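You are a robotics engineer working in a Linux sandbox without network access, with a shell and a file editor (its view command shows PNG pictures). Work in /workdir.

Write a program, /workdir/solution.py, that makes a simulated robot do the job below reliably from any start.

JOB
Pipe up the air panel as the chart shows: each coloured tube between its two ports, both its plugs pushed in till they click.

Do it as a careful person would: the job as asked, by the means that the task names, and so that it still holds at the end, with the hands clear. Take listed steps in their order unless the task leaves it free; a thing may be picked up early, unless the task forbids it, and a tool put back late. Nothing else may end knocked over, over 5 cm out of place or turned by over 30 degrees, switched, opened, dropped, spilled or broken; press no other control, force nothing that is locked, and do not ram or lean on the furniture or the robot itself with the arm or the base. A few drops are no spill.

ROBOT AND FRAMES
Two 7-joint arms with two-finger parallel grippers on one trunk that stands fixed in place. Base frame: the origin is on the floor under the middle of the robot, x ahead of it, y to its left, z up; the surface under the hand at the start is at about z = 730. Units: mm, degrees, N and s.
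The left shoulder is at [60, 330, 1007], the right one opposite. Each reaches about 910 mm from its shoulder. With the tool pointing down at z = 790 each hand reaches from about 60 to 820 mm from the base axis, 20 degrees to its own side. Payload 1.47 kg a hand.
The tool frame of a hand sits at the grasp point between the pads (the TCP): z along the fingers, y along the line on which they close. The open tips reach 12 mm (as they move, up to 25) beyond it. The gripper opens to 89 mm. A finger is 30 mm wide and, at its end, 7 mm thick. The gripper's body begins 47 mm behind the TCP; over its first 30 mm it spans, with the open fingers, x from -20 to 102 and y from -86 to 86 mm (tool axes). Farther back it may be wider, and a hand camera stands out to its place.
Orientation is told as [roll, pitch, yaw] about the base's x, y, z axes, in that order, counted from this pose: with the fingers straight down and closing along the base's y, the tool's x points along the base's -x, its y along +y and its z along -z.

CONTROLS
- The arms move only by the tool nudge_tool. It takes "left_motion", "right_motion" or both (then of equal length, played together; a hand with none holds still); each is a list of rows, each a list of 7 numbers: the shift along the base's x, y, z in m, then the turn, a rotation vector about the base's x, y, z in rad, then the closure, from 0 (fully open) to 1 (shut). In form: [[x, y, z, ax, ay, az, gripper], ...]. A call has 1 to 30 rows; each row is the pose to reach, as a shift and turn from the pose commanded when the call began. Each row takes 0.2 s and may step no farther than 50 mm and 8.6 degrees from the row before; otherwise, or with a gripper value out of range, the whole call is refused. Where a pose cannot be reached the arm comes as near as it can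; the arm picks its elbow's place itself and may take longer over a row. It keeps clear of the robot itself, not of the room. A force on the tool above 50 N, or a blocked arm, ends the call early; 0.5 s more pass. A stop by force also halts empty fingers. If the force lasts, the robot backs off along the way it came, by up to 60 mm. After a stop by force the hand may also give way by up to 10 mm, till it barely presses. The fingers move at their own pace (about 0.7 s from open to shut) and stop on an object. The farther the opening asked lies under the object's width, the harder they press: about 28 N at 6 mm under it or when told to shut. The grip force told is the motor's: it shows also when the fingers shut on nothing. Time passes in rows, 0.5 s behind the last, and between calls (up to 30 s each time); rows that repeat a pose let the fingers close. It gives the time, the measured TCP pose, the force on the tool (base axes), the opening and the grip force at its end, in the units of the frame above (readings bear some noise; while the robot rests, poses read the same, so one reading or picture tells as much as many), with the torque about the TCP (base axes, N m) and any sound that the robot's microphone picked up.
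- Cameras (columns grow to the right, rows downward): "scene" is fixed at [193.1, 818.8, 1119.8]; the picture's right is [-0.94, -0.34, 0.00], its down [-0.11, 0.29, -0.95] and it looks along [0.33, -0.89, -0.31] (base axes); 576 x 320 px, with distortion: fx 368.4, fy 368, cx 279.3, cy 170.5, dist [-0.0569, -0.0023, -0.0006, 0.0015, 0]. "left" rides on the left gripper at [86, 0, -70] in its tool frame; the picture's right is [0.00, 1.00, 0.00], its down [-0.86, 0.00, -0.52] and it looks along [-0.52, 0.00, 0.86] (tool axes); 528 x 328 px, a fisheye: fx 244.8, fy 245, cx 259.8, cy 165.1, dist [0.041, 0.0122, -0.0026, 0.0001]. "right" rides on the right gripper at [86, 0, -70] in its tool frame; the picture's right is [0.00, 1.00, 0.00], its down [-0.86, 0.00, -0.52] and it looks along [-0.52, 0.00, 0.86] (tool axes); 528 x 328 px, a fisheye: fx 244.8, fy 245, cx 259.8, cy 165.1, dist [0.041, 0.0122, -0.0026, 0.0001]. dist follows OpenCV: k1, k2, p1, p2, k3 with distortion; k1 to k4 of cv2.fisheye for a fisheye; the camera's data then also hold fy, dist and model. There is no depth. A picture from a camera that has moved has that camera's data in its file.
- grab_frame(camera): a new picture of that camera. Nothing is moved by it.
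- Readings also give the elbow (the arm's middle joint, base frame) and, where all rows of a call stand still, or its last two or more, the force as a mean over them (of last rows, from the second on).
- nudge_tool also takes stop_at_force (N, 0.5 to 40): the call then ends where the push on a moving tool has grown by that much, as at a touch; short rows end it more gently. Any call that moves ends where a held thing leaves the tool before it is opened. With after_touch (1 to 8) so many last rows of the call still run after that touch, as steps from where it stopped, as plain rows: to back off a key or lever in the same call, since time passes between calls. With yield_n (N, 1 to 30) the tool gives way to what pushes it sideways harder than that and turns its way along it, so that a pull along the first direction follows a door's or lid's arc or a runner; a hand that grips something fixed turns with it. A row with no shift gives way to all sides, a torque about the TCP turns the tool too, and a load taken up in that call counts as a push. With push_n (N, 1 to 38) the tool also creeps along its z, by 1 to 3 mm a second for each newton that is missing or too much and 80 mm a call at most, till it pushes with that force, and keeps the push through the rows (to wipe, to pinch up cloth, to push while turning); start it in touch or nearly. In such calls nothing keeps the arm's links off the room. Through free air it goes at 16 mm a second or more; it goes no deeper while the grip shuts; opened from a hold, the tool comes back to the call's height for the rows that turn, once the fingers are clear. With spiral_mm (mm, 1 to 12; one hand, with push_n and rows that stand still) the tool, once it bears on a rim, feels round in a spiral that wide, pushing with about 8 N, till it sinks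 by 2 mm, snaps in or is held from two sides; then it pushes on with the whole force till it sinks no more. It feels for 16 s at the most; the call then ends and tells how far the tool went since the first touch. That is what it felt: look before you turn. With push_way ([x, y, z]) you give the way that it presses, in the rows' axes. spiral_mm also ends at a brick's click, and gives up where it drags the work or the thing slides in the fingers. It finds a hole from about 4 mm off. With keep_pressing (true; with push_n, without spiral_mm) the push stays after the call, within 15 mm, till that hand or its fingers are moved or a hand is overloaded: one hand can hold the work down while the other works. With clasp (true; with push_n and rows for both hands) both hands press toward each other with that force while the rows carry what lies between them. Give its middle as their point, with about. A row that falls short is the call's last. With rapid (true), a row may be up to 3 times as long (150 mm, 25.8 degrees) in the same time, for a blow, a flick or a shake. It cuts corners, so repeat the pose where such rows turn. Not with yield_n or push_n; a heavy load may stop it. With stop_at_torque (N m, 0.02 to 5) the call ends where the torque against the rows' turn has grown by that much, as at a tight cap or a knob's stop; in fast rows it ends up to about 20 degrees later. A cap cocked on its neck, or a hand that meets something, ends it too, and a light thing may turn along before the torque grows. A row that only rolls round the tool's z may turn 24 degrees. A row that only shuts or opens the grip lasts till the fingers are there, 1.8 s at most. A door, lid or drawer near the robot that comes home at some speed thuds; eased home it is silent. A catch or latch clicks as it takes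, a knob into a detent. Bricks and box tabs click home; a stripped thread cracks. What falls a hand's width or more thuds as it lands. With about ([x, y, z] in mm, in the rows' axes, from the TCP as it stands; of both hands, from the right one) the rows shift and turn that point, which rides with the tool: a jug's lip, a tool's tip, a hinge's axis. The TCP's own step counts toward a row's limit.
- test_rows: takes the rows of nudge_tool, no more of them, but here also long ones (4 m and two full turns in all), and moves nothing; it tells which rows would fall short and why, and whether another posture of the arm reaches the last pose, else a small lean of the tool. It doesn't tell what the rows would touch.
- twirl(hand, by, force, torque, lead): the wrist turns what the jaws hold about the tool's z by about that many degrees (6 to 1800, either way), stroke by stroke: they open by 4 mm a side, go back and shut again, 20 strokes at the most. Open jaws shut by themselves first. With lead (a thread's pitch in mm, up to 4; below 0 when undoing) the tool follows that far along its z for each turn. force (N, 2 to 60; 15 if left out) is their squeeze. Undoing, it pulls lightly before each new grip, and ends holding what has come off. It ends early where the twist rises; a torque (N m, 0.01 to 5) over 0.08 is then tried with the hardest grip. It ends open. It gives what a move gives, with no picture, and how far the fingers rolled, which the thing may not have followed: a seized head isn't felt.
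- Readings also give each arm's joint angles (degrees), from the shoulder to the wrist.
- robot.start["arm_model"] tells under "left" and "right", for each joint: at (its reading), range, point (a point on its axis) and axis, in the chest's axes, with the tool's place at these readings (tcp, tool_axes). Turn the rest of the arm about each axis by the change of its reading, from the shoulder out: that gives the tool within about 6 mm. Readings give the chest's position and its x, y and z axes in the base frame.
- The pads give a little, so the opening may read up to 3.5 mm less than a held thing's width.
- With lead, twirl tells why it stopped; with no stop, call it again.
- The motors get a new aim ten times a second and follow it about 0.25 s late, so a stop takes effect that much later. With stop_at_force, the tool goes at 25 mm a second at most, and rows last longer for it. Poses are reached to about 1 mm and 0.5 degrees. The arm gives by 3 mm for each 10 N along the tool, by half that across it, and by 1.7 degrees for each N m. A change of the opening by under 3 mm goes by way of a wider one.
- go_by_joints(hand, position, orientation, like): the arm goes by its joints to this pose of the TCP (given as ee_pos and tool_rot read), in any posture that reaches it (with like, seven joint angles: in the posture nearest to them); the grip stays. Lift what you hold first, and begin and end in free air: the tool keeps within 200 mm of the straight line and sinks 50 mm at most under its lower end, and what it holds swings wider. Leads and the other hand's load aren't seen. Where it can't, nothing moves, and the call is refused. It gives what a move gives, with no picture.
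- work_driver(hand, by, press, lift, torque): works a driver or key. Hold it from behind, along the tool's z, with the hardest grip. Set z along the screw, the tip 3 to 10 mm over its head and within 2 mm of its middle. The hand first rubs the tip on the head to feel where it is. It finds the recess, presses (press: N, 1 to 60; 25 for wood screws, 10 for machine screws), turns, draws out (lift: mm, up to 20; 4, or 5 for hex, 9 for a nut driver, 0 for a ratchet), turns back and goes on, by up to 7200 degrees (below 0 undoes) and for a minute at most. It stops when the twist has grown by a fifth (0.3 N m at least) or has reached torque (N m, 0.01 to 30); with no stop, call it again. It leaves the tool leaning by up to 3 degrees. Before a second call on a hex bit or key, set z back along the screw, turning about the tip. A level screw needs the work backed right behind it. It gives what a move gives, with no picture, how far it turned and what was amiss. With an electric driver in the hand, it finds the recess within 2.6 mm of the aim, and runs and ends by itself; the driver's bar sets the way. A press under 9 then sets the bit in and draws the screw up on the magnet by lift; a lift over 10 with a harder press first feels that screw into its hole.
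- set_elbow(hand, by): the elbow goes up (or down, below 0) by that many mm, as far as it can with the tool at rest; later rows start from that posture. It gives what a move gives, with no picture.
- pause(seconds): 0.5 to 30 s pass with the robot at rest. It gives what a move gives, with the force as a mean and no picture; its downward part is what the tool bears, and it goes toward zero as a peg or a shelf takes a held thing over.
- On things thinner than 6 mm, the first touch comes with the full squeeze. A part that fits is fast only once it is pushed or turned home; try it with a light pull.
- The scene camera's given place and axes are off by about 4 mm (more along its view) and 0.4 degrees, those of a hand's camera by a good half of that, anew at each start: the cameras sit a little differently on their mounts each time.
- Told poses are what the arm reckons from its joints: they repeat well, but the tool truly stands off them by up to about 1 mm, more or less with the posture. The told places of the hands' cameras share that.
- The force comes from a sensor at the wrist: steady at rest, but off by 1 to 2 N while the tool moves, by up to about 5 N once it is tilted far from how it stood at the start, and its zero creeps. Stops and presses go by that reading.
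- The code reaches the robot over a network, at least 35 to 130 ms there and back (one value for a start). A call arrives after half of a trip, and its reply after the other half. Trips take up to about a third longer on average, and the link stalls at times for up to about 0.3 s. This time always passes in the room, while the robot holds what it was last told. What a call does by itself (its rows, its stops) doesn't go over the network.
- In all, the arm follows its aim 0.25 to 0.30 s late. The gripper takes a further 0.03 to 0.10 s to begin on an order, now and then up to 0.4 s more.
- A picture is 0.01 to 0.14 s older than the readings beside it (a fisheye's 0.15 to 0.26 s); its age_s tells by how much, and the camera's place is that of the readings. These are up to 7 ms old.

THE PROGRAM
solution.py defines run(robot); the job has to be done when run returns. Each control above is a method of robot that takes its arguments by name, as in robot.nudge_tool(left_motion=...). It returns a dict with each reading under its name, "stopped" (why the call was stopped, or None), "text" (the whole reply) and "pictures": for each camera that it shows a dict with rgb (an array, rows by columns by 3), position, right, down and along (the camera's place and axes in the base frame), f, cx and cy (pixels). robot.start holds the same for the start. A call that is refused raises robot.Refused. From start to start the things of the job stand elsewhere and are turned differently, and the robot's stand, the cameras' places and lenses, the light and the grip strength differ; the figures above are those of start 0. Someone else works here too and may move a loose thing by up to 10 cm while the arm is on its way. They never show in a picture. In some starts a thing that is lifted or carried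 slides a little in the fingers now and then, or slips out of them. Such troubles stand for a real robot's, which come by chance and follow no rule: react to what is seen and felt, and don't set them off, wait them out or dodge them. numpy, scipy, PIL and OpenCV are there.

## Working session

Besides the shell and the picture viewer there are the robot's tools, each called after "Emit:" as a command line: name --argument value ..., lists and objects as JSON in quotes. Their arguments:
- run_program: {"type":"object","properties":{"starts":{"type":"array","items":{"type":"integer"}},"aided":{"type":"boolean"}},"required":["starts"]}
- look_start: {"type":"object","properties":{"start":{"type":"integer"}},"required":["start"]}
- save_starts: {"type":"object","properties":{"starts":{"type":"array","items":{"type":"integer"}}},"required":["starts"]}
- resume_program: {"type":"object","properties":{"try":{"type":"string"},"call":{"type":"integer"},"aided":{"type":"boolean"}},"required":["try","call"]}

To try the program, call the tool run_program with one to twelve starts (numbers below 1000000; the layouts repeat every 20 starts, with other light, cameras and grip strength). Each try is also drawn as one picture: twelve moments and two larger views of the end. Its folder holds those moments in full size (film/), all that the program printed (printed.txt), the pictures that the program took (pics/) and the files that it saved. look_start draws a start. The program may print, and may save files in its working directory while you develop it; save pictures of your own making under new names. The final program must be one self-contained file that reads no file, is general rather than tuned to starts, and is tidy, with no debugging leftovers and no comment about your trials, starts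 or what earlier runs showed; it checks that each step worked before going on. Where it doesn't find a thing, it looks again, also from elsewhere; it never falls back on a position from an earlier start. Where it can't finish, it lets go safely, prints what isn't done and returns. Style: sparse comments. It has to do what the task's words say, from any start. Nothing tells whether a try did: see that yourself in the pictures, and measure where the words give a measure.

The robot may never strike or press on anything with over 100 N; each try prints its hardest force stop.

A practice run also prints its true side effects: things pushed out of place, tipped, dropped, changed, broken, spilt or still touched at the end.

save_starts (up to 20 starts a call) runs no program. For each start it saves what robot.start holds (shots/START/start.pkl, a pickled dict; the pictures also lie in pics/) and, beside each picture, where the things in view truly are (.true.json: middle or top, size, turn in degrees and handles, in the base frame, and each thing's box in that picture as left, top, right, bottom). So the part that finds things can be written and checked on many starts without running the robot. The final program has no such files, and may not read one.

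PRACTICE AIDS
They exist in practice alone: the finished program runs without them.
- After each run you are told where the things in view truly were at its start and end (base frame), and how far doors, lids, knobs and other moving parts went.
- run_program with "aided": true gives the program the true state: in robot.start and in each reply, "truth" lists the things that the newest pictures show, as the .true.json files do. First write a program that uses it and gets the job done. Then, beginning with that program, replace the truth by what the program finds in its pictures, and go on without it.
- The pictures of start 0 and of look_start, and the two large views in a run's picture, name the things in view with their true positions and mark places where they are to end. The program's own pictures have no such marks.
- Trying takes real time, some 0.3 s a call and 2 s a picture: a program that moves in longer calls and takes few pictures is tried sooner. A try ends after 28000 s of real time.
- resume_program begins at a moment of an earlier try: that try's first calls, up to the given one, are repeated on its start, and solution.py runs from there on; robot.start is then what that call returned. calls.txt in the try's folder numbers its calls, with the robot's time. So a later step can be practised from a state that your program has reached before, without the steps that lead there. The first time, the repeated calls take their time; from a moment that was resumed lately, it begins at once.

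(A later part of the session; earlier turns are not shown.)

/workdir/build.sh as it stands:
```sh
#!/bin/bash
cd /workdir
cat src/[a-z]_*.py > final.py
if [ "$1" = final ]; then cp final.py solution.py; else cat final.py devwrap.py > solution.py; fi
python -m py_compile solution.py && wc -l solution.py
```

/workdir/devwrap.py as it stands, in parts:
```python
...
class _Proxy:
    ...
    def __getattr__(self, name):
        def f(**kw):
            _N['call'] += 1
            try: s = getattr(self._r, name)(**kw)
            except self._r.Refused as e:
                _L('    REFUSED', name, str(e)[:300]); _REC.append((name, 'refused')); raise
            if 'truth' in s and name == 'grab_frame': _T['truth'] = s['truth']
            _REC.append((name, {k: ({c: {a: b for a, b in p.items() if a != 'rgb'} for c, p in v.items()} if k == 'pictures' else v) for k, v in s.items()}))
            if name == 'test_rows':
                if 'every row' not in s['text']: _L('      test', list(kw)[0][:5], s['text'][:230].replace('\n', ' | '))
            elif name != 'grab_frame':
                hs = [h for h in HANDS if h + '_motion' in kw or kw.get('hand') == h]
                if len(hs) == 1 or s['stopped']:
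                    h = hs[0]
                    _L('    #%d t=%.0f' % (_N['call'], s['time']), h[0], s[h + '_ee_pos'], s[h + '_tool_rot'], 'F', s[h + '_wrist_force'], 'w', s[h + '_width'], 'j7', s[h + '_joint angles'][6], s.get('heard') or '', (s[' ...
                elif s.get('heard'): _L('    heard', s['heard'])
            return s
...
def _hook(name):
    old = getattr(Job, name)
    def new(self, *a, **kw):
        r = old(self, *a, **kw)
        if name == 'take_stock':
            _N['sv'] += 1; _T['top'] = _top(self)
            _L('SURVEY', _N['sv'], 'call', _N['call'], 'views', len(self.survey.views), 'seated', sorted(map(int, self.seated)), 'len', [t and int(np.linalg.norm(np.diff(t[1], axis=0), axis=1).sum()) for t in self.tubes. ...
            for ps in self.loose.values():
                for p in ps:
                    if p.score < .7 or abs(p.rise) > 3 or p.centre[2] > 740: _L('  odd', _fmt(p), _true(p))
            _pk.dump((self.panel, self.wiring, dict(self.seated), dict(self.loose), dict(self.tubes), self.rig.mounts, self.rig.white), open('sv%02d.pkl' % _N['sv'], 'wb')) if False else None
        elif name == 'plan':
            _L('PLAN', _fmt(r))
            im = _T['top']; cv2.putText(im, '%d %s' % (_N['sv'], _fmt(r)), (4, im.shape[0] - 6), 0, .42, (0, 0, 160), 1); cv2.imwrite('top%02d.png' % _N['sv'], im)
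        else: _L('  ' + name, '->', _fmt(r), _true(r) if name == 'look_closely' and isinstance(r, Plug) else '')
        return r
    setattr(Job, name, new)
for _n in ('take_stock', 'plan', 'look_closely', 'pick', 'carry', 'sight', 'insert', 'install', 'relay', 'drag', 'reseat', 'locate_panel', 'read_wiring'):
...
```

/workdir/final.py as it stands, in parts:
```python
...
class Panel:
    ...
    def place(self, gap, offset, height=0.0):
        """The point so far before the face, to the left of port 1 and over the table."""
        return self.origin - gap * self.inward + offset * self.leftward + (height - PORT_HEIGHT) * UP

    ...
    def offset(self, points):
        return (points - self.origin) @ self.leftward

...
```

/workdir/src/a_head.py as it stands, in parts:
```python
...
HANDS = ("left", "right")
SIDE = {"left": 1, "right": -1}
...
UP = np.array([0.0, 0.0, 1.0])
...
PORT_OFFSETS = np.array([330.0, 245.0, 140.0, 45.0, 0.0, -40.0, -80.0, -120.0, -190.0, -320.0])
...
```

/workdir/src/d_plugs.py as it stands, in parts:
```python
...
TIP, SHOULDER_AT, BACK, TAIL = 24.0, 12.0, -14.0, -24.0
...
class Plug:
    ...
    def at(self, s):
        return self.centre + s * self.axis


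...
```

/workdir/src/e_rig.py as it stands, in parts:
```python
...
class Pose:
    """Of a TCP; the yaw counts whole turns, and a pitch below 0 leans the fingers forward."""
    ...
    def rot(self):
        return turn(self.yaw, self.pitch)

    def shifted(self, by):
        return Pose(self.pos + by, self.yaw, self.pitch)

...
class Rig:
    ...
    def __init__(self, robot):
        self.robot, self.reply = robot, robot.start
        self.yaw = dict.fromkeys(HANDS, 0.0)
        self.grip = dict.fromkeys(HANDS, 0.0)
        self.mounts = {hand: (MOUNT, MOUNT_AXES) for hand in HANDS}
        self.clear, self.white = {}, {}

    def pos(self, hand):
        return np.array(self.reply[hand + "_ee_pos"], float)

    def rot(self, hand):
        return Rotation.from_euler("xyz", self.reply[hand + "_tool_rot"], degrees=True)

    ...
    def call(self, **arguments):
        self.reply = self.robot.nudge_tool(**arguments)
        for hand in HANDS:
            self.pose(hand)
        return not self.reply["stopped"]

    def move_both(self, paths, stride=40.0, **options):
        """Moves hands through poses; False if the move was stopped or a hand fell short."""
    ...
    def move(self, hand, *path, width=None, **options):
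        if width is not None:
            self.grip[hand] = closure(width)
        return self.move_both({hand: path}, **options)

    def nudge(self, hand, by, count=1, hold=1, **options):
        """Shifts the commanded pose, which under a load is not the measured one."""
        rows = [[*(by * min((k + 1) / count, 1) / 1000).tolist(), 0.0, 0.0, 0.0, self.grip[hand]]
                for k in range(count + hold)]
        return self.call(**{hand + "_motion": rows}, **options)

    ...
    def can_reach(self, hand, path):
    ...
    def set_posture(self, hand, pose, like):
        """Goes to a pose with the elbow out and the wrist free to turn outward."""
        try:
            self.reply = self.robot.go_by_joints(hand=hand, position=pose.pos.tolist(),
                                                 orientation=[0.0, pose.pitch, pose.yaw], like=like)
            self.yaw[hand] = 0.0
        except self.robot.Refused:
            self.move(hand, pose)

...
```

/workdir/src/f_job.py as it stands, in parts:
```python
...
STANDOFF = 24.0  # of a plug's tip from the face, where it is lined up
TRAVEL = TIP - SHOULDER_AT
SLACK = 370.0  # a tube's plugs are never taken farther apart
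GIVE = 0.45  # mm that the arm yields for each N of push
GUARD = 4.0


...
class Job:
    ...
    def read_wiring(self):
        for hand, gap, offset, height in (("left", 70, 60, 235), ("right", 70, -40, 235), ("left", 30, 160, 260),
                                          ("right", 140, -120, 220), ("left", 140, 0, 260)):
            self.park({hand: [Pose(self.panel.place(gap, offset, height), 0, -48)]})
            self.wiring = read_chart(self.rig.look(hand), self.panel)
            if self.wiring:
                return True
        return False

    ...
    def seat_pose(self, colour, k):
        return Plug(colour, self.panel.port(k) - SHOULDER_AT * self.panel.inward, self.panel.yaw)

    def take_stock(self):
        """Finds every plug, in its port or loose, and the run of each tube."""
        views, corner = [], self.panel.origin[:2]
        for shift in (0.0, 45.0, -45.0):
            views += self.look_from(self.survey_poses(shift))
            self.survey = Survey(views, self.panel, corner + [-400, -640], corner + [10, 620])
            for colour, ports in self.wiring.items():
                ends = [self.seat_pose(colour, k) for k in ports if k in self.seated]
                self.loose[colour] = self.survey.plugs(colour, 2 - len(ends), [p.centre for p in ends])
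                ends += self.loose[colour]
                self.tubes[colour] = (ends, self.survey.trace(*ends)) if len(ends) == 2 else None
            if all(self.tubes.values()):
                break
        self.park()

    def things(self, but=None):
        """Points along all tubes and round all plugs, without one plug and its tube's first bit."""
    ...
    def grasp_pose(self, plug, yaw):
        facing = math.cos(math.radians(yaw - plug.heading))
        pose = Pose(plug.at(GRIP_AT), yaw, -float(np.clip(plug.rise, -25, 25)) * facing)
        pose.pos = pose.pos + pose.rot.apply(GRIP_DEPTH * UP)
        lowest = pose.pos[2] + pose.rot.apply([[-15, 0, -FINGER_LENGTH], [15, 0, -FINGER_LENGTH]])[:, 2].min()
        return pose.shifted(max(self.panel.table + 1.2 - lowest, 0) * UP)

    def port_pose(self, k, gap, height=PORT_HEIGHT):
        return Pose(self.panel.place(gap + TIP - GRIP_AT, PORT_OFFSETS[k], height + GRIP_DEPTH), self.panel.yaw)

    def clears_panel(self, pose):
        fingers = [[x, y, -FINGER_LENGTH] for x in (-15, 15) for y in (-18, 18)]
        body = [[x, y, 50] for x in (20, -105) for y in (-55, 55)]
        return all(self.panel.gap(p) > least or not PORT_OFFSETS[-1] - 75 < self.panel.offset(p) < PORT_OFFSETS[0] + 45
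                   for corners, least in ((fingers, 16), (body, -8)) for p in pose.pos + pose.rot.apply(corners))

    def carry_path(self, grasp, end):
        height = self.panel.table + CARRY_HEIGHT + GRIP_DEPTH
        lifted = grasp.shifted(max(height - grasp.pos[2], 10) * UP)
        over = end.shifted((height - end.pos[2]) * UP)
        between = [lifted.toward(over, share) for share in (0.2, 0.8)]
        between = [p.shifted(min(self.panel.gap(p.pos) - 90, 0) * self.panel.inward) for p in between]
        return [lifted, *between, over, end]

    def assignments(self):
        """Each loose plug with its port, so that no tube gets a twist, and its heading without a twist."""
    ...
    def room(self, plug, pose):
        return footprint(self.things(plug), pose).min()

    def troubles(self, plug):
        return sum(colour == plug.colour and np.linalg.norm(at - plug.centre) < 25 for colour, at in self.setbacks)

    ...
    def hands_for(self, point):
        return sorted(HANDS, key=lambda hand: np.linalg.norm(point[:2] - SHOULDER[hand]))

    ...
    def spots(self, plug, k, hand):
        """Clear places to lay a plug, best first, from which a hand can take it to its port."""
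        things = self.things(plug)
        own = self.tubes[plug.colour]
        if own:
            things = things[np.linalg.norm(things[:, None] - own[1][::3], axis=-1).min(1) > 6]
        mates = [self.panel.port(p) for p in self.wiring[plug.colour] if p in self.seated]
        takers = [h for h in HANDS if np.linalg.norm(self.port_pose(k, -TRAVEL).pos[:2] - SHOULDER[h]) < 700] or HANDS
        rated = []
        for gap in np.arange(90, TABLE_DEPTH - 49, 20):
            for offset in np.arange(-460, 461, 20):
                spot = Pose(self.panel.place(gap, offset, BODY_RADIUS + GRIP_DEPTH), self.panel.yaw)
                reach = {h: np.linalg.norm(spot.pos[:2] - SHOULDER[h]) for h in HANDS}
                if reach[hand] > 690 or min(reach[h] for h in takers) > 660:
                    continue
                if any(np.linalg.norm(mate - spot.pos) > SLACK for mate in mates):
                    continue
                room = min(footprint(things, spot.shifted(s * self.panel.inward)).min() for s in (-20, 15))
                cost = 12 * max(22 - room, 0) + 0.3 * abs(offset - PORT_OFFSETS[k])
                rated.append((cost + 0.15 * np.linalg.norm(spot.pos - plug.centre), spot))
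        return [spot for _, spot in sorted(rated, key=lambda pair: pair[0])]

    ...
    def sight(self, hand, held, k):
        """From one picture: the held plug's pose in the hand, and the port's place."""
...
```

```bash
cd /workdir && cp -r src src_v1 && python - <<'E'
import re
p='src/f_job.py'; s=open(p).read()
def rep(a,b,cnt=1):
    global s
    assert s.count(a)>=1,a
    s=s.replace(a,b,cnt)
def repfn(name,new):
    global s
    m=re.search(r'    def %s\(.*?(?=\n    def |\n    # ----|\Z)'%name,s,re.S); assert m,name
    s=s[:m.start()]+new.strip('\n')+'\n'+s[m.end():]
repfn('park','''
    def park(self):
        """Takes both hands out of the way, with the elbows up again."""
        poses = {hand: Pose(np.array([370.0, 380.0 * SIDE[hand], 980.0]), 45 * SIDE[hand], -10) for hand in HANDS}
        self.rig.grip = dict.fromkeys(HANDS, 0.0)
        self.rig.move_both({hand: [pose] for hand, pose in poses.items()})
        for hand, pose in poses.items():
            self.rig.set_posture(hand, pose, ELBOW_UP)
''')
rep('''            self.park({hand: [Pose(self.panel.place(gap, offset, height), 0, -48)]})
''','''            self.park()
            self.rig.move(hand, Pose(self.panel.place(gap, offset, height), 0, -48))
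''')
rep('GUARD = 4.0','GUARD = 4.0\nELBOW_UP = [0, -35, 0, 150, 0, 55, -145]')
rep('GIVE = 0.45  # mm that the arm yields for each N of push\n','')
repfn('insert','''
    def push_home(self, hand, tip, port, feel):
        """Pushes a plug in from just before its port; gives whether it clicked, and how deep it went."""
        rig, inward = self.rig, self.panel.inward
        rig.heard = ""
        if feel:
            rig.nudge(hand, 4 * inward)
            rig.nudge(hand, np.zeros(3), push_n=18, push_way=inward.tolist(), spiral_mm=6)
        else:
            rig.nudge(hand, (5 + TRAVEL + 9) * inward, count=13, stop_at_force=15)
        depth = (rig.pos(hand) + rig.rot(hand).apply(tip) - port) @ inward
        if depth > 6 and "snap" not in rig.heard:
            rig.nudge(hand, 16 * inward, count=10, stop_at_force=22)
        return "snap" in rig.heard, depth

    def insert(self, hand, held, k):
        rig, inward = self.rig, self.panel.inward
        held, port, view = self.sight(hand, held, k)
        if held is None:
            return False
        tip = held.at(TIP)
        pitch = float(np.clip(held.rise - np.clip(held.rise, -2.5, 2.5), -15, 6))
        for attempt in range(3):
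            aim = Pose(port - 5 * inward, self.panel.yaw, pitch)
            aim.pos = aim.pos - aim.rot.apply(tip)
            rig.move(hand, aim, stride=10)
            rig.move(hand, aim)
            clicked, depth = self.push_home(hand, tip, port, attempt == 2)
            if clicked:
                return True
            rig.nudge(hand, -(max(depth, 0) + 8) * inward, count=4)
            if depth < 6:
                tip = view.pos + (tip - view.pos) * (1 - depth / (tip - view.pos)[0])
        return False
''')
repfn('urgency','''
    def mate(self, plug):
        return next((end for end in (self.tubes[plug.colour] or [[]])[0] if end is not plug), None)

    def allows(self, plug, k, place):
        """Whether the tube lets a plug go to a place without turning over or dragging its mate far."""
        mate, ports = self.mate(plug), self.wiring[plug.colour]
        if mate is None:
            return True
        if any(p in self.seated for p in ports):
            return np.linalg.norm(place - mate.centre) < SLACK
        ahead = (place - mate.centre) @ self.panel.leftward * (1 if k == ports[0] else -1)
        return ahead > 30 and np.linalg.norm(place - mate.centre) < 520

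    def urgency(self, plug, k):
        """Lower is sooner: begun tubes first, then short moves, a tube's leading plug before the other."""
        ports = self.wiring[plug.colour]
        travel = PORT_OFFSETS[list(ports)].mean() - np.mean([self.panel.offset(p.centre) for p in self.loose[plug.colour]])
        leads = (travel > 0) == (k == ports[0])
        return ("black", "green", "blue", "yellow", "red").index(plug.colour) * 10 + (not leads)
''')
repfn('plan','''
    def plan_install(self, plug, k, yaw):
        grasp = self.grasp_pose(plug, yaw)
        if not self.allows(plug, k, self.seat_pose(plug.colour, k).centre):
            return None
        path = [grasp.shifted(70 * UP), grasp, *self.carry_path(grasp, self.port_pose(k, STANDOFF)),
                self.port_pose(k, -TRAVEL - 6)]
        for hand in self.hands_for((plug.centre + self.panel.port(k)) / 2):
            if self.rig.can_reach(hand, path):
                return self.install, hand, plug, yaw, k
        return None

    def plan(self):
        """The next thing to do, as a function and its arguments."""
        jobs = sorted(self.assignments(), key=lambda job: self.urgency(*job[:2]) + 25 * (self.troubles(job[0]) // 2))
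        for colour in dict.fromkeys(job[0].colour for job in jobs):
            own = [job for job in jobs if job[0].colour == colour]
            free = [(plug, k, yaw) for plug, k, yaw in own if self.room(plug, self.grasp_pose(plug, yaw)) > 1
                    and self.clears_panel(self.grasp_pose(plug, yaw))]
            for planner in (self.plan_install, self.plan_relay):
                for job in free:
                    step = planner(*job)
                    if step:
                        return step
        return None
''')
rep('''        mates = [self.panel.port(p) for p in self.wiring[plug.colour] if p in self.seated]
''','')
rep('''                if any(np.linalg.norm(mate - spot.pos) > SLACK for mate in mates):
                    continue
''','''                if not self.allows(plug, k, spot.pos) or np.linalg.norm(spot.pos - plug.centre) < 50:
                    continue
''')
rep('''cost + 0.15 * np.linalg.norm(spot.pos - plug.centre)''','''cost + 0.1 * np.linalg.norm(spot.pos - plug.centre)''')
open(p,'w').write(s)
p='src/e_rig.py'; s=open(p).read()
rep('''        self.clear, self.white = {}, {}
''','''        self.clear, self.white = {}, {}
        self.heard = ""
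''')
rep('''        self.reply = self.robot.nudge_tool(**arguments)
''','''        self.reply = self.robot.nudge_tool(**arguments)
        self.heard += self.reply.get("heard") or ""
''')
rep('''"""Goes to a pose with the elbow out and the wrist free to turn outward."""''','''"""Goes to a pose with the joints as near to some angles as may be."""''')
open(p,'w').write(s)
p='devwrap.py'; s=open(p).read()
rep('''    setattr(Job, name, new)''','''    new.__name__ = name
    setattr(Job, name, new)''')
rep("""'j7', s[h + '_joint angles'][6],""","""'j', [int(s[h + '_joint angles'][i]) for i in (0, 2, 6)],""")
rep("(s['stopped'] or '')[:150])","(s['stopped'] or '')[:70], 'SHORT' if 'out of reach' in s['text'] else '')")
open(p,'w').write(s)
E
./build.sh
```

```text
1126 solution.py
```

Emit:
run_program --starts '[0,2,10,17]' --aided true

```text
start 0: the program ran to its end; ended at 1069 s after 563 calls; force stops 0; side effects: none; picture: runs/009_start0/film.png
truly, at the start (base frame, mm): blue air tube middle [421.0, 26.0, 735.0]; blue plug middle [547.0, 61.0, 736.0], turned -92.0 degrees; blue plug middle [551.0, -22.0, 737.0], turned -92.0 degrees; red air tube middle [456.0, -377.0, 733.0]; red plug middle [556.0, -286.0, 736.0], turned -67.0 degrees; red plug middle [591.0, -369.0, 736.0], turned -67.0 degrees; yellow air tube middle [310.0, 295.0, 730.0]; yellow plug middle [430.0, 355.0, 736.0], turned -82.0 degrees; yellow plug middle [442.0, 267.0, 736.0], turned -82.0 degrees; green air tube middle [458.0, 32.0, 734.0]; green plug middle [561.0, 123.0, 736.0], turned -67.0 degrees; green plug middle [591.0, 37.0, 736.0], turned -68.0 degrees; black air tube middle [421.0, -186.0, 733.0]; black plug middle [501.0, -77.0, 736.0], turned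 -56.0 degrees; black plug middle [551.0, -152.0, 736.0], turned -56.0 degrees
truly, at the end (base frame, mm): blue air tube middle [560.0, 62.0, 742.0]; blue plug middle [614.0, 63.0, 737.0], turned -35.0 degrees; blue plug middle [525.0, 246.0, 737.0], turned -13.0 degrees; red air tube middle [456.0, -377.0, 733.0]; red plug middle [556.0, -286.0, 736.0], turned -67.0 degrees; red plug middle [591.0, -369.0, 736.0], turned -67.0 degrees; yellow air tube middle [310.0, 295.0, 730.0]; yellow plug middle [430.0, 355.0, 736.0], turned -82.0 degrees; yellow plug middle [442.0, 267.0, 736.0], turned -82.0 degrees; green air tube middle [561.0, -141.0, 771.0]; green plug middle [624.0, -79.0, 775.0], turned -92.0 degrees; green plug middle [623.0, -319.0, 775.0], turned -92.0 degrees; black air tube middle [500.0, -162.0, 751.0]; black plug middle [624.0, -120.0, 775.0], turned -89.0 degrees; black plug middle [624.0, -190.0, 775.0], turned -90.0 degrees
Not done: the red tube is not in port kicker A.
Not done: the red tube is not in port 2.
Not done: the yellow tube is not in port kicker B.
Not done: the yellow tube is not in port 1.
Not done: the blue tube is not in port OUT.
Not done: the blue tube is not in port P.

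start 2: the program ran to its end; ended at 655 s after 348 calls; force stops 0; side effects: none; picture: runs/009_start2/film.png
truly, at the start (base frame, mm): blue air tube middle [393.0, -11.0, 736.0]; blue plug middle [527.0, -15.0, 736.0], turned -113.0 degrees; blue plug middle [492.0, -98.0, 736.0], turned -113.0 degrees; red air tube middle [269.0, -387.0, 731.0]; red plug middle [381.0, -312.0, 736.0], turned -76.0 degrees; red plug middle [403.0, -398.0, 736.0], turned -76.0 degrees; yellow air tube middle [362.0, 148.0, 733.0]; yellow plug middle [479.0, 202.0, 736.0], turned -83.0 degrees; yellow plug middle [498.0, 114.0, 736.0], turned -83.0 degrees; green air tube middle [307.0, 27.0, 733.0]; green plug middle [392.0, 145.0, 737.0], turned -54.0 degrees; green plug middle [446.0, 26.0, 736.0], turned -68.0 degrees; black air tube middle [323.0, -203.0, 733.0]; black plug middle [454.0, -169.0, 736.0], turned -95.0 degrees; black plug middle [446.0, -259.0, 736.0], turned -95.0 degrees
truly, at the end (base frame, mm): blue air tube middle [435.0, -110.0, 742.0]; blue plug middle [564.0, -27.0, 737.0], turned -67.0 degrees; blue plug middle [538.0, -116.0, 737.0], turned -62.0 degrees; red air tube middle [414.0, 54.0, 743.0]; red plug middle [574.0, 195.0, 775.0], turned -90.0 degrees; red plug middle [357.0, -166.0, 737.0], turned 179.0 degrees; yellow air tube middle [451.0, 17.0, 752.0]; yellow plug middle [574.0, 90.0, 775.0], turned -90.0 degrees; yellow plug middle [574.0, -50.0, 775.0], turned -90.0 degrees; green air tube middle [460.0, -247.0, 756.0]; green plug middle [574.0, -370.0, 775.0], turned 90.0 degrees; green plug middle [574.0, -130.0, 775.0], turned 90.0 degrees; black air tube middle [451.0, -201.0, 748.0]; black plug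 middle [574.0, -170.0, 775.0], turned -90.0 degrees; black plug middle [574.0, -240.0, 775.0], turned -90.0 degrees
Not done: the red tube is not in port 2.
Not done: the blue tube is not in port OUT.
Not done: the blue tube is not in port P.

start 10: the program ran to its end; ended at 684 s after 386 calls; force stops 0; side effects: air red tube is still touched; picture: runs/009_start10/film.png
truly, at the start (base frame, mm): blue air tube middle [334.0, 22.0, 733.0]; blue plug middle [448.0, 91.0, 736.0], turned -83.0 degrees; blue plug middle [469.0, 3.0, 736.0], turned -79.0 degrees; red air tube middle [265.0, -154.0, 733.0]; red plug middle [385.0, -91.0, 736.0], turned -81.0 degrees; red plug middle [398.0, -180.0, 736.0], turned -81.0 degrees; yellow air tube middle [351.0, 560.0, 733.0]; yellow plug middle [485.0, 544.0, 736.0], turned -116.0 degrees; yellow plug middle [445.0, 463.0, 736.0], turned -116.0 degrees; green air tube middle [341.0, 362.0, 733.0]; green plug middle [476.0, 364.0, 736.0], turned -108.0 degrees; green plug middle [447.0, 279.0, 736.0], turned -108.0 degrees; black air tube middle [262.0, 6.0, 733.0]; black plug middle [389.0, 52.0, 736.0], turned -90.0 degrees; black plug middle [389.0, -38.0, 736.0], turned -90.0 degrees; tube chart middle [784.0, 161.0, 863.0], turned -97.0 degrees
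truly, at the end (base frame, mm): blue air tube middle [419.0, 337.0, 752.0]; blue plug middle [524.0, 480.0, 775.0], turned -90.0 degrees; blue plug middle [524.0, 195.0, 775.0], turned -90.0 degrees; red air tube middle [237.0, -137.0, 729.0]; red plug middle [385.0, -91.0, 737.0], turned -81.0 degrees; red plug middle [317.0, -123.0, 737.0], turned -45.0 degrees; yellow air tube middle [351.0, 560.0, 733.0]; yellow plug middle [485.0, 544.0, 736.0], turned -116.0 degrees; yellow plug middle [445.0, 463.0, 736.0], turned -116.0 degrees; green air tube middle [410.0, -50.0, 755.0]; green plug middle [524.0, 70.0, 775.0], turned -90.0 degrees; green plug middle [524.0, -170.0, 775.0], turned -90.0 degrees; black air tube middle [401.0, 12.0, 751.0]; black plug middle [524.0, 30.0, 775.0], turned -90.0 degrees; black plug middle [523.0, -40.0, 775.0], turned -90.0 degrees
Not done: the red tube is not in port kicker A.
Not done: the red tube is not in port 2.
Not done: the yellow tube is not in port kicker B.
Not done: the yellow tube is not in port 1.

start 17: the program ran to its end; ended at 930 s after 556 calls; force stops 0; side effects: none; picture: runs/009_start17/film.png
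truly, at the start (base frame, mm): blue air tube middle [422.0, 44.0, 734.0]; blue plug middle [510.0, 147.0, 736.0], turned -59.0 degrees; blue plug middle [555.0, 69.0, 736.0], turned -64.0 degrees; red air tube middle [385.0, -103.0, 734.0]; red plug middle [514.0, -62.0, 736.0], turned -93.0 degrees; red plug middle [511.0, -152.0, 736.0], turned -92.0 degrees; yellow air tube middle [437.0, 511.0, 733.0]; yellow plug middle [570.0, 484.0, 736.0], turned -121.0 degrees; yellow plug middle [523.0, 406.0, 736.0], turned -121.0 degrees; green air tube middle [322.0, 107.0, 731.0]; green plug middle [437.0, 177.0, 736.0], turned -78.0 degrees; green plug middle [456.0, 91.0, 737.0], turned -78.0 degrees; black air tube middle [452.0, -41.0, 734.0]; black plug middle [589.0, -28.0, 736.0], turned -105.0 degrees; black plug middle [564.0, -114.0, 736.0], turned -102.0 degrees
truly, at the end (base frame, mm): blue air tube middle [425.0, 40.0, 734.0]; blue plug middle [510.0, 147.0, 737.0], turned -59.0 degrees; blue plug middle [556.0, 70.0, 737.0], turned -58.0 degrees; red air tube middle [387.0, -102.0, 734.0]; red plug middle [518.0, -62.0, 737.0], turned -93.0 degrees; red plug middle [511.0, -152.0, 736.0], turned -92.0 degrees; yellow air tube middle [437.0, 511.0, 733.0]; yellow plug middle [570.0, 484.0, 736.0], turned -121.0 degrees; yellow plug middle [523.0, 406.0, 736.0], turned -121.0 degrees; green air tube middle [298.0, 128.0, 726.0]; green plug middle [392.0, 200.0, 737.0], turned -89.0 degrees; green plug middle [450.0, 94.0, 737.0], turned -92.0 degrees; black air tube middle [500.0, -40.0, 752.0]; black plug middle [624.0, -20.0, 775.0], turned -90.0 degrees; black plug middle [624.0, -90.0, 775.0], turned -90.0 degrees
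Not done: the red tube is not in port kicker A.
Not done: the red tube is not in port 2.
Not done: the yellow tube is not in port kicker B.
Not done: the yellow tube is not in port 1.
Not done: the green tube is not in port 3.
Not done: the green tube is not in port lift B.
Not done: the blue tube is not in port OUT.
Not done: the blue tube is not in port P.
```

```bash
cd /workdir; cat > brief.sh <<'E'
#!/bin/bash
# plans and outcomes only
grep -E "^PLAN|^SURVEY|False|None|SHORT|REFUSED|END|Error|Traceback|odd" runs/$1/log.txt | grep -v "^      test" | cut -c1-${2:-150}
E
chmod +x brief.sh; ./brief.sh 009_start0 | grep -v odd| grep -v SURVEY; python tops.py runs/009_start0 3 12
```

```text
PLAN install right <black [ 549.2 -153.6  736.7] h34 r-0 s0.83> 34.3 8
PLAN install right <black [499.  -78.6 736.7] h30 r-0 s0.83> 30.2 7
PLAN install right <green [588.5  35.3 736.8] h22 r-0 s0.85> 21.8 9
PLAN install left <green [510.1  36.5 736.7] h75 r-0 s0.87> 75.4 6
PLAN install left <blue [ 507.2 -153.4  737.7] h96 r-8 s0.92> 96.1 0
  carry -> False 
  install -> False 
PLAN install left <blue [518.3 182.1 736.7] h94 r-0 s0.85> 93.5 0
  carry -> False 
  install -> False 
PLAN install left <blue [516.2 203.6 736.8] h88 r-0 s0.86> 87.6 0
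  carry -> False 
  install -> False 
PLAN install left <blue [514.2 211.2 736.8] h88 r-0 s0.86> 87.6 0
  carry -> False 
  install -> False 
PLAN install left <blue [522.6 232.6 736.8] h76 r-0 s0.84> 75.9 0
  carry -> False 
  install -> False 
PLAN install left <blue [486.3 188.4 736.8] h107 r-0 s0.88> 106.9 0
  carry -> False 
  install -> False 
PLAN install left <blue [516.  214.3 736.8] h93 r-0 s0.86> 93.1 0
  carry -> False 
  install -> False 
PLAN install left <blue [518.1 225.8 736.7] h85 r-0 s0.87> 85.4 0
  carry -> False 
  install -> False 
PLAN install left <blue [516.5 220.1 736.8] h92 r-0 s0.87> 91.6 0
  carry -> False 
  install -> False 
PLAN install left <blue [472.1 176.2 736.7] h117 r-0 s0.89> 117.2 0
  carry -> False 
  install -> False 
PLAN install left <blue [472.8 177.2 736.8] h118 r-0 s0.89> 118.2 0
  carry -> False 
  install -> False 
PLAN install left <blue [537.9 217.5 736.8] h94 r-0 s0.87> 94.1 0
  carry -> False 
  install -> False 
PLAN install left <blue [531.5 242.6 736.8] h76 r-0 s0.84> 76.0 0
  carry -> False 
  install -> False 
PLAN install left <blue [506.6 214.3 736.8] h98 r-0 s0.87> 97.9 0
  carry -> False 
  install -> False 
PLAN install left <blue [511.7 217.  736.7] h96 r-0 s0.86> 96.1 0
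  carry -> False 
  install -> False 
PLAN install left <blue [525.3 242.7 736.8] h78 r-0 s0.84> 78.2 0
  carry -> False 
  install -> False 
PLAN install left <blue [525.8 242.8 736.8] h78 r-0 s0.85> 77.9 0
  carry -> False 
  install -> False 
PLAN install left <blue [518.  232.  736.8] h86 r-0 s0.87> 86.2 0
  carry -> False 
  install -> False 
PLAN install left <blue [525.1 244.7 736.8] h78 r-0 s0.85> 77.6 0
  carry -> False 
  install -> False 
PLAN install left <blue [519.4 223.7 736.8] h92 r-0 s0.86> 92.4 0
  carry -> False 
  install -> False 
END real 2095 s
```

View /workdir/v/a.png

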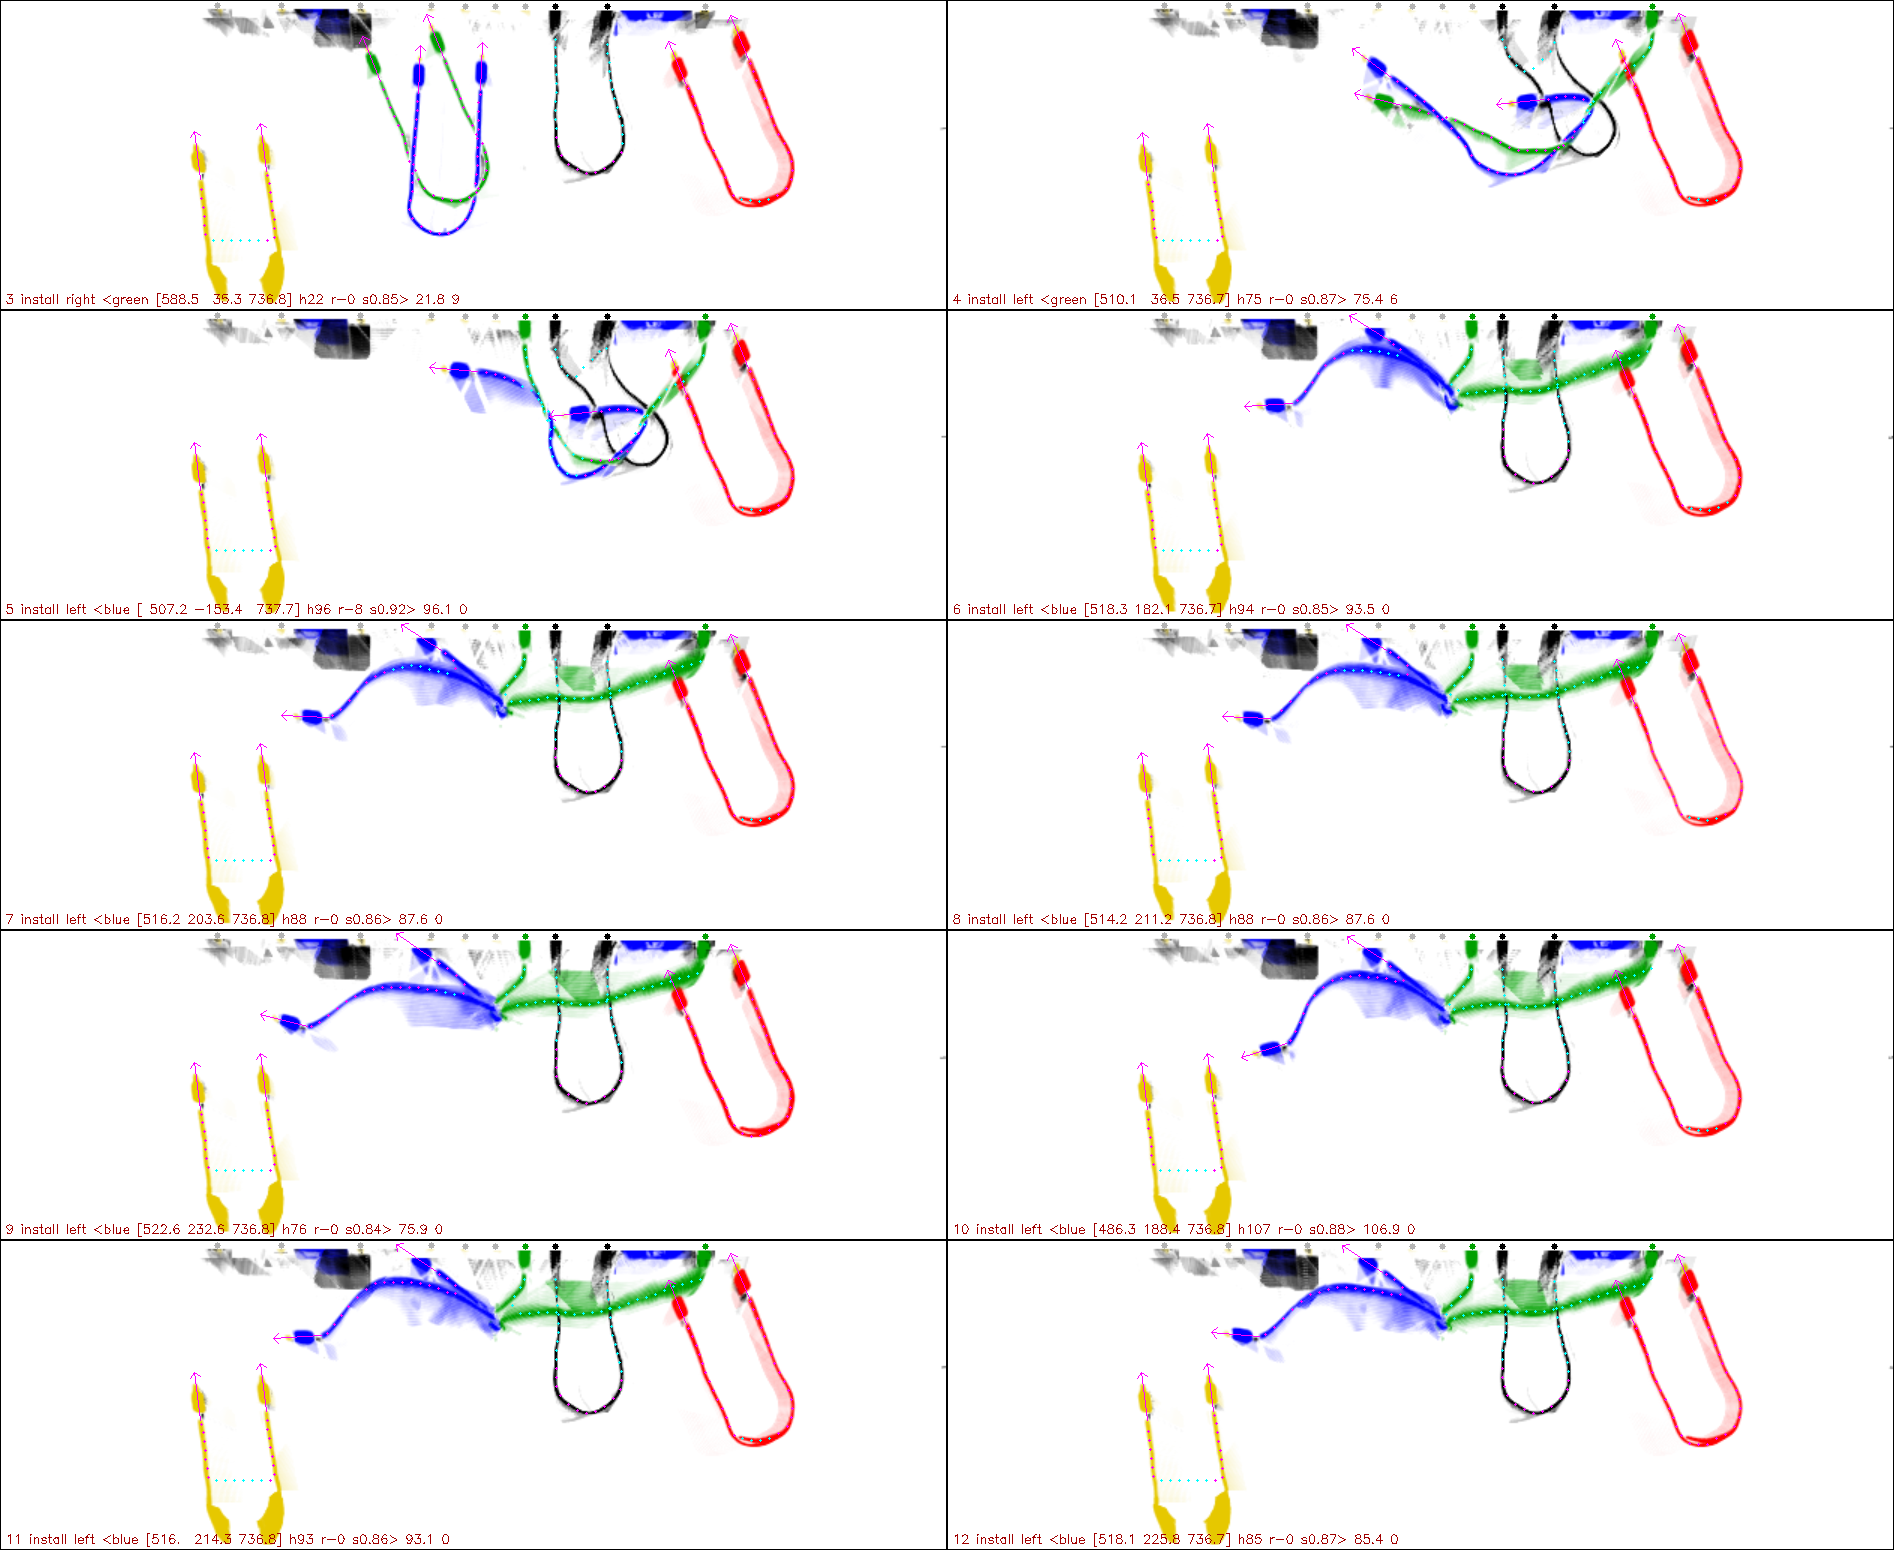

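```bash
cd /workdir && for s in 2 10 17; do echo == $s; ./brief.sh 009_start$s 110| grep -v odd| grep -v SURVEY | grep -v "install -> F\|relay -> F" | head -32; done; python tops.py runs/009_start2 3 12
```

```text
== 2
PLAN install right <black [ 451.6 -169.   736.1] h-5 r0 s0.93> -4.9 7
PLAN install right <black [ 451.3 -268.1  736.1] h-21 r0 s0.93> -21.4 8
PLAN relay left <green [390.6 143.8 736.2] h37 r-0 s0.86> 36.5 ([394.4 249.4 756.2] y0 p0)
  carry -> False 
PLAN relay left <green [400.2 249.6 736.2] h28 r-0 s0.89> 28.4 ([374.5 149.4 756.2] y0 p0)
PLAN relay left <green [380.8 149.1 736.2] h-1 r0 s0.92> -1.1 ([494.5  69.4 756.2] y0 p0)
PLAN relay left <green [500.2  67.7 736.2] h-14 r-0 s0.87> -13.9 ([414.5 149.4 756.2] y0 p0)
PLAN relay left <green [419.3 149.8 736.2] h-0 r-0 s0.88> -0.4 ([ 334.6 -110.7  756.2] y0 p0)
PLAN install right <green [ 338.  -117.2  736.2] h-36 r0 s0.90> -35.8 9
PLAN install right <green [427.3   0.4 736.2] h75 r-0 s0.68> 74.9 6
PLAN install left <yellow [497.9 112.7 736.2] h5 r-0 s0.89> 5.2 4
PLAN install left <yellow [478.7 203.  736.2] h46 r-0 s0.89> 46.3 2
PLAN relay right <red [ 379.9 -312.3  736.2] h15 r-0 s0.94> 14.6 ([374.5 109.4 756.2] y0 p0)
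  carry -> False 
PLAN install left <red [379.9 112.2 736.2] h40 r-0 s0.90> 40.2 1
PLAN None
END real 1232 s
== 10
PLAN install left <black [387.2  52.1 736.8] h-1 r0 s0.91> -0.8 7
PLAN install right <black [389.  -41.8 736.9] h6 r0 s0.91> 6.2 8
PLAN relay left <green [446.4 278.8 737. ] h-18 r-0 s0.85> -18.3 ([365.2 129.4 757. ] y-0 p0)
PLAN relay left <green [375.  127.5 737. ] h-32 r-0 s0.88> -32.1 ([305.2 109.4 757. ] y-0 p0)
  carry -> False 
PLAN relay left <green [301.5  95.8 736.9] h-59 r-0 s0.88> -59.4 ([385.2 129.4 757. ] y-0 p0)
PLAN relay left <green [393.9 127.7 737. ] h-22 r-0 s0.87> -22.1 ([305.2 109.4 757. ] y-0 p0)
PLAN relay left <green [309.6  99.9 736.9] h-50 r-0 s0.89> -50.5 ([ 445.  -130.7  757. ] y-0 p0)
    #182 t=327 l [437.2, -116.6, 818.8] [-0.1, -0.1, -2.9] F [0.0, 0.4, 0.4] w 12.7 j [175, -88, -93]   SHORT
  carry -> False 
    #185 t=333 l [438.9, -114.9, 837.2] [0.0, -0.2, -2.5] F [0.3, 0.8, 0.1] w 24.3 j [175, -92, -94]   SHORT
    #186 t=334 l [420.6, -115.2, 929.8] [-0.3, 0.1, 0.0] F [0.3, 0.5, 0.7] w 88.3 j [175, -93, -95]   SHORT
PLAN install right <green [ 443.6 -119.5  737.6] h-35 r-7 s0.86> -34.9 9
PLAN install left <green [406.9 183.4 737. ] h75 r-0 s0.86> 75.2 6
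PLAN install left <blue [462.6  94.3 737. ] h14 r0 s0.87> 14.5 0
  carry -> False 
PLAN install left <blue [461.6  93.6 736.9] h14 r-0 s0.87> 14.3 0
  carry -> False 
PLAN install left <blue [462.2  93.9 737. ] h15 r0 s0.86> 14.6 0
  carry -> False 
PLAN install left <blue [460.1  92.6 737. ] h15 r-0 s0.86> 15.1 0
PLAN install left <blue [432.4 122.3 737. ] h-74 r-0 s0.87> -74.0 3
    #339 t=602 l [497.8, 106.6, 899.1] [0.0, 11.6, -71.8] F [0.7, 0.7, 1.0] w 88.7 j [156, -62, -175]   SHORT
PLAN relay right <red [ 397.6 -180.9  736.9] h8 r-0 s0.92> 8.5 ([ 305.  -130.6  757. ] y-0 p0)
PLAN None
END real 1288 s
== 17
PLAN install right <black [585.6 -28.1 736.1] h-15 r-0 s0.87> -14.6 7
PLAN install right <black [ 560.  -114.9  736.1] h-9 r-0 s0.86> -8.6 8
PLAN relay left <green [434.7 176.3 736.1] h12 r-0 s0.87> 12.1 ([383.7 159.2 756.1] y-0 p0)
PLAN relay left <green [389.2 159.8 736.1] h1 r-0 s0.89> 1.2 ([423.7 199.2 756.1] y-0 p0)
PLAN relay left <green [430.9 197.8 736.1] h4 r-0 s0.87> 4.1 ([403.7 159.2 756.1] y-0 p0)
PLAN relay left <green [408.6 159.2 736.1] h-1 r-0 s0.88> -0.5 ([383.7 199.2 756.1] y-0 p0)
PLAN relay left <green [391.3 198.9 736.1] h3 r-0 s0.88> 2.9 ([443.7 199.1 756.1] y-0 p0)
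PLAN relay left <green [449.2 195.8 736.1] h1 r-0 s0.87> 0.7 ([403.7 159.2 756.1] y-0 p0)
PLAN relay left <green [409.4 159.8 736.1] h-3 r-0 s0.88> -2.7 ([383.7 199.2 756.1] y-0 p0)
  carry -> False 
PLAN relay left <green [387.9 198.8 736.1] h2 r-0 s0.88> 1.7 ([443.7 199.1 756.1] y-0 p0)
PLAN relay left <green [448.6 196.8 736.1] h-0 r-0 s0.87> -0.0 ([403.7 159.2 756.1] y-0 p0)
PLAN relay left <green [409.5 159.8 736.1] h-4 r-0 s0.89> -3.6 ([383.7 199.2 756.1] y-0 p0)
PLAN relay left <green [389.  199.3 736.1] h2 r-0 s0.88> 1.5 ([443.7 199.1 756.1] y-0 p0)
PLAN relay left <green [448.7 195.8 736.1] h-0 r-0 s0.87> -0.1 ([403.7 159.2 756.1] y-0 p0)
PLAN relay left <green [409.8 159.7 736. ] h-3 r-0 s0.88> -3.4 ([383.7 199.2 756.1] y-0 p0)
PLAN relay left <green [390.7 198.4 736.1] h1 r-0 s0.89> 1.4 ([443.7 199.1 756.1] y-0 p0)
  carry -> False 
PLAN relay left <green [449.6 196.2 736.1] h-0 r-0 s0.87> -0.3 ([403.7 159.2 756.1] y-0 p0)
PLAN relay left <green [409.4 158.9 736.1] h-3 r-0 s0.89> -3.5 ([383.7 199.2 756.1] y-0 p0)
PLAN relay left <green [389.4 199.  736.1] h1 r-0 s0.88> 1.1 ([443.7 199.1 756.1] y-0 p0)
  carry -> False 
PLAN relay left <green [448.8 196.9 736.1] h1 r-0 s0.86> 0.7 ([403.7 159.2 756.1] y-0 p0)
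PLAN relay left <green [408.8 158.9 736.1] h-4 r-0 s0.88> -3.9 ([383.7 199.2 756.1] y-0 p0)
  carry -> False 
PLAN relay left <green [390.6 199.3 736.1] h2 r-0 s0.88> 1.5 ([443.7 199.1 756.1] y-0 p0)
PLAN relay left <green [448.5 197.3 736.1] h1 r-0 s0.86> 0.7 ([403.7 159.2 756.1] y-0 p0)
PLAN relay left <green [409.3 160.1 736.1] h-4 r-0 s0.88> -3.8 ([383.7 199.2 756.1] y-0 p0)
END real 1590 s
```

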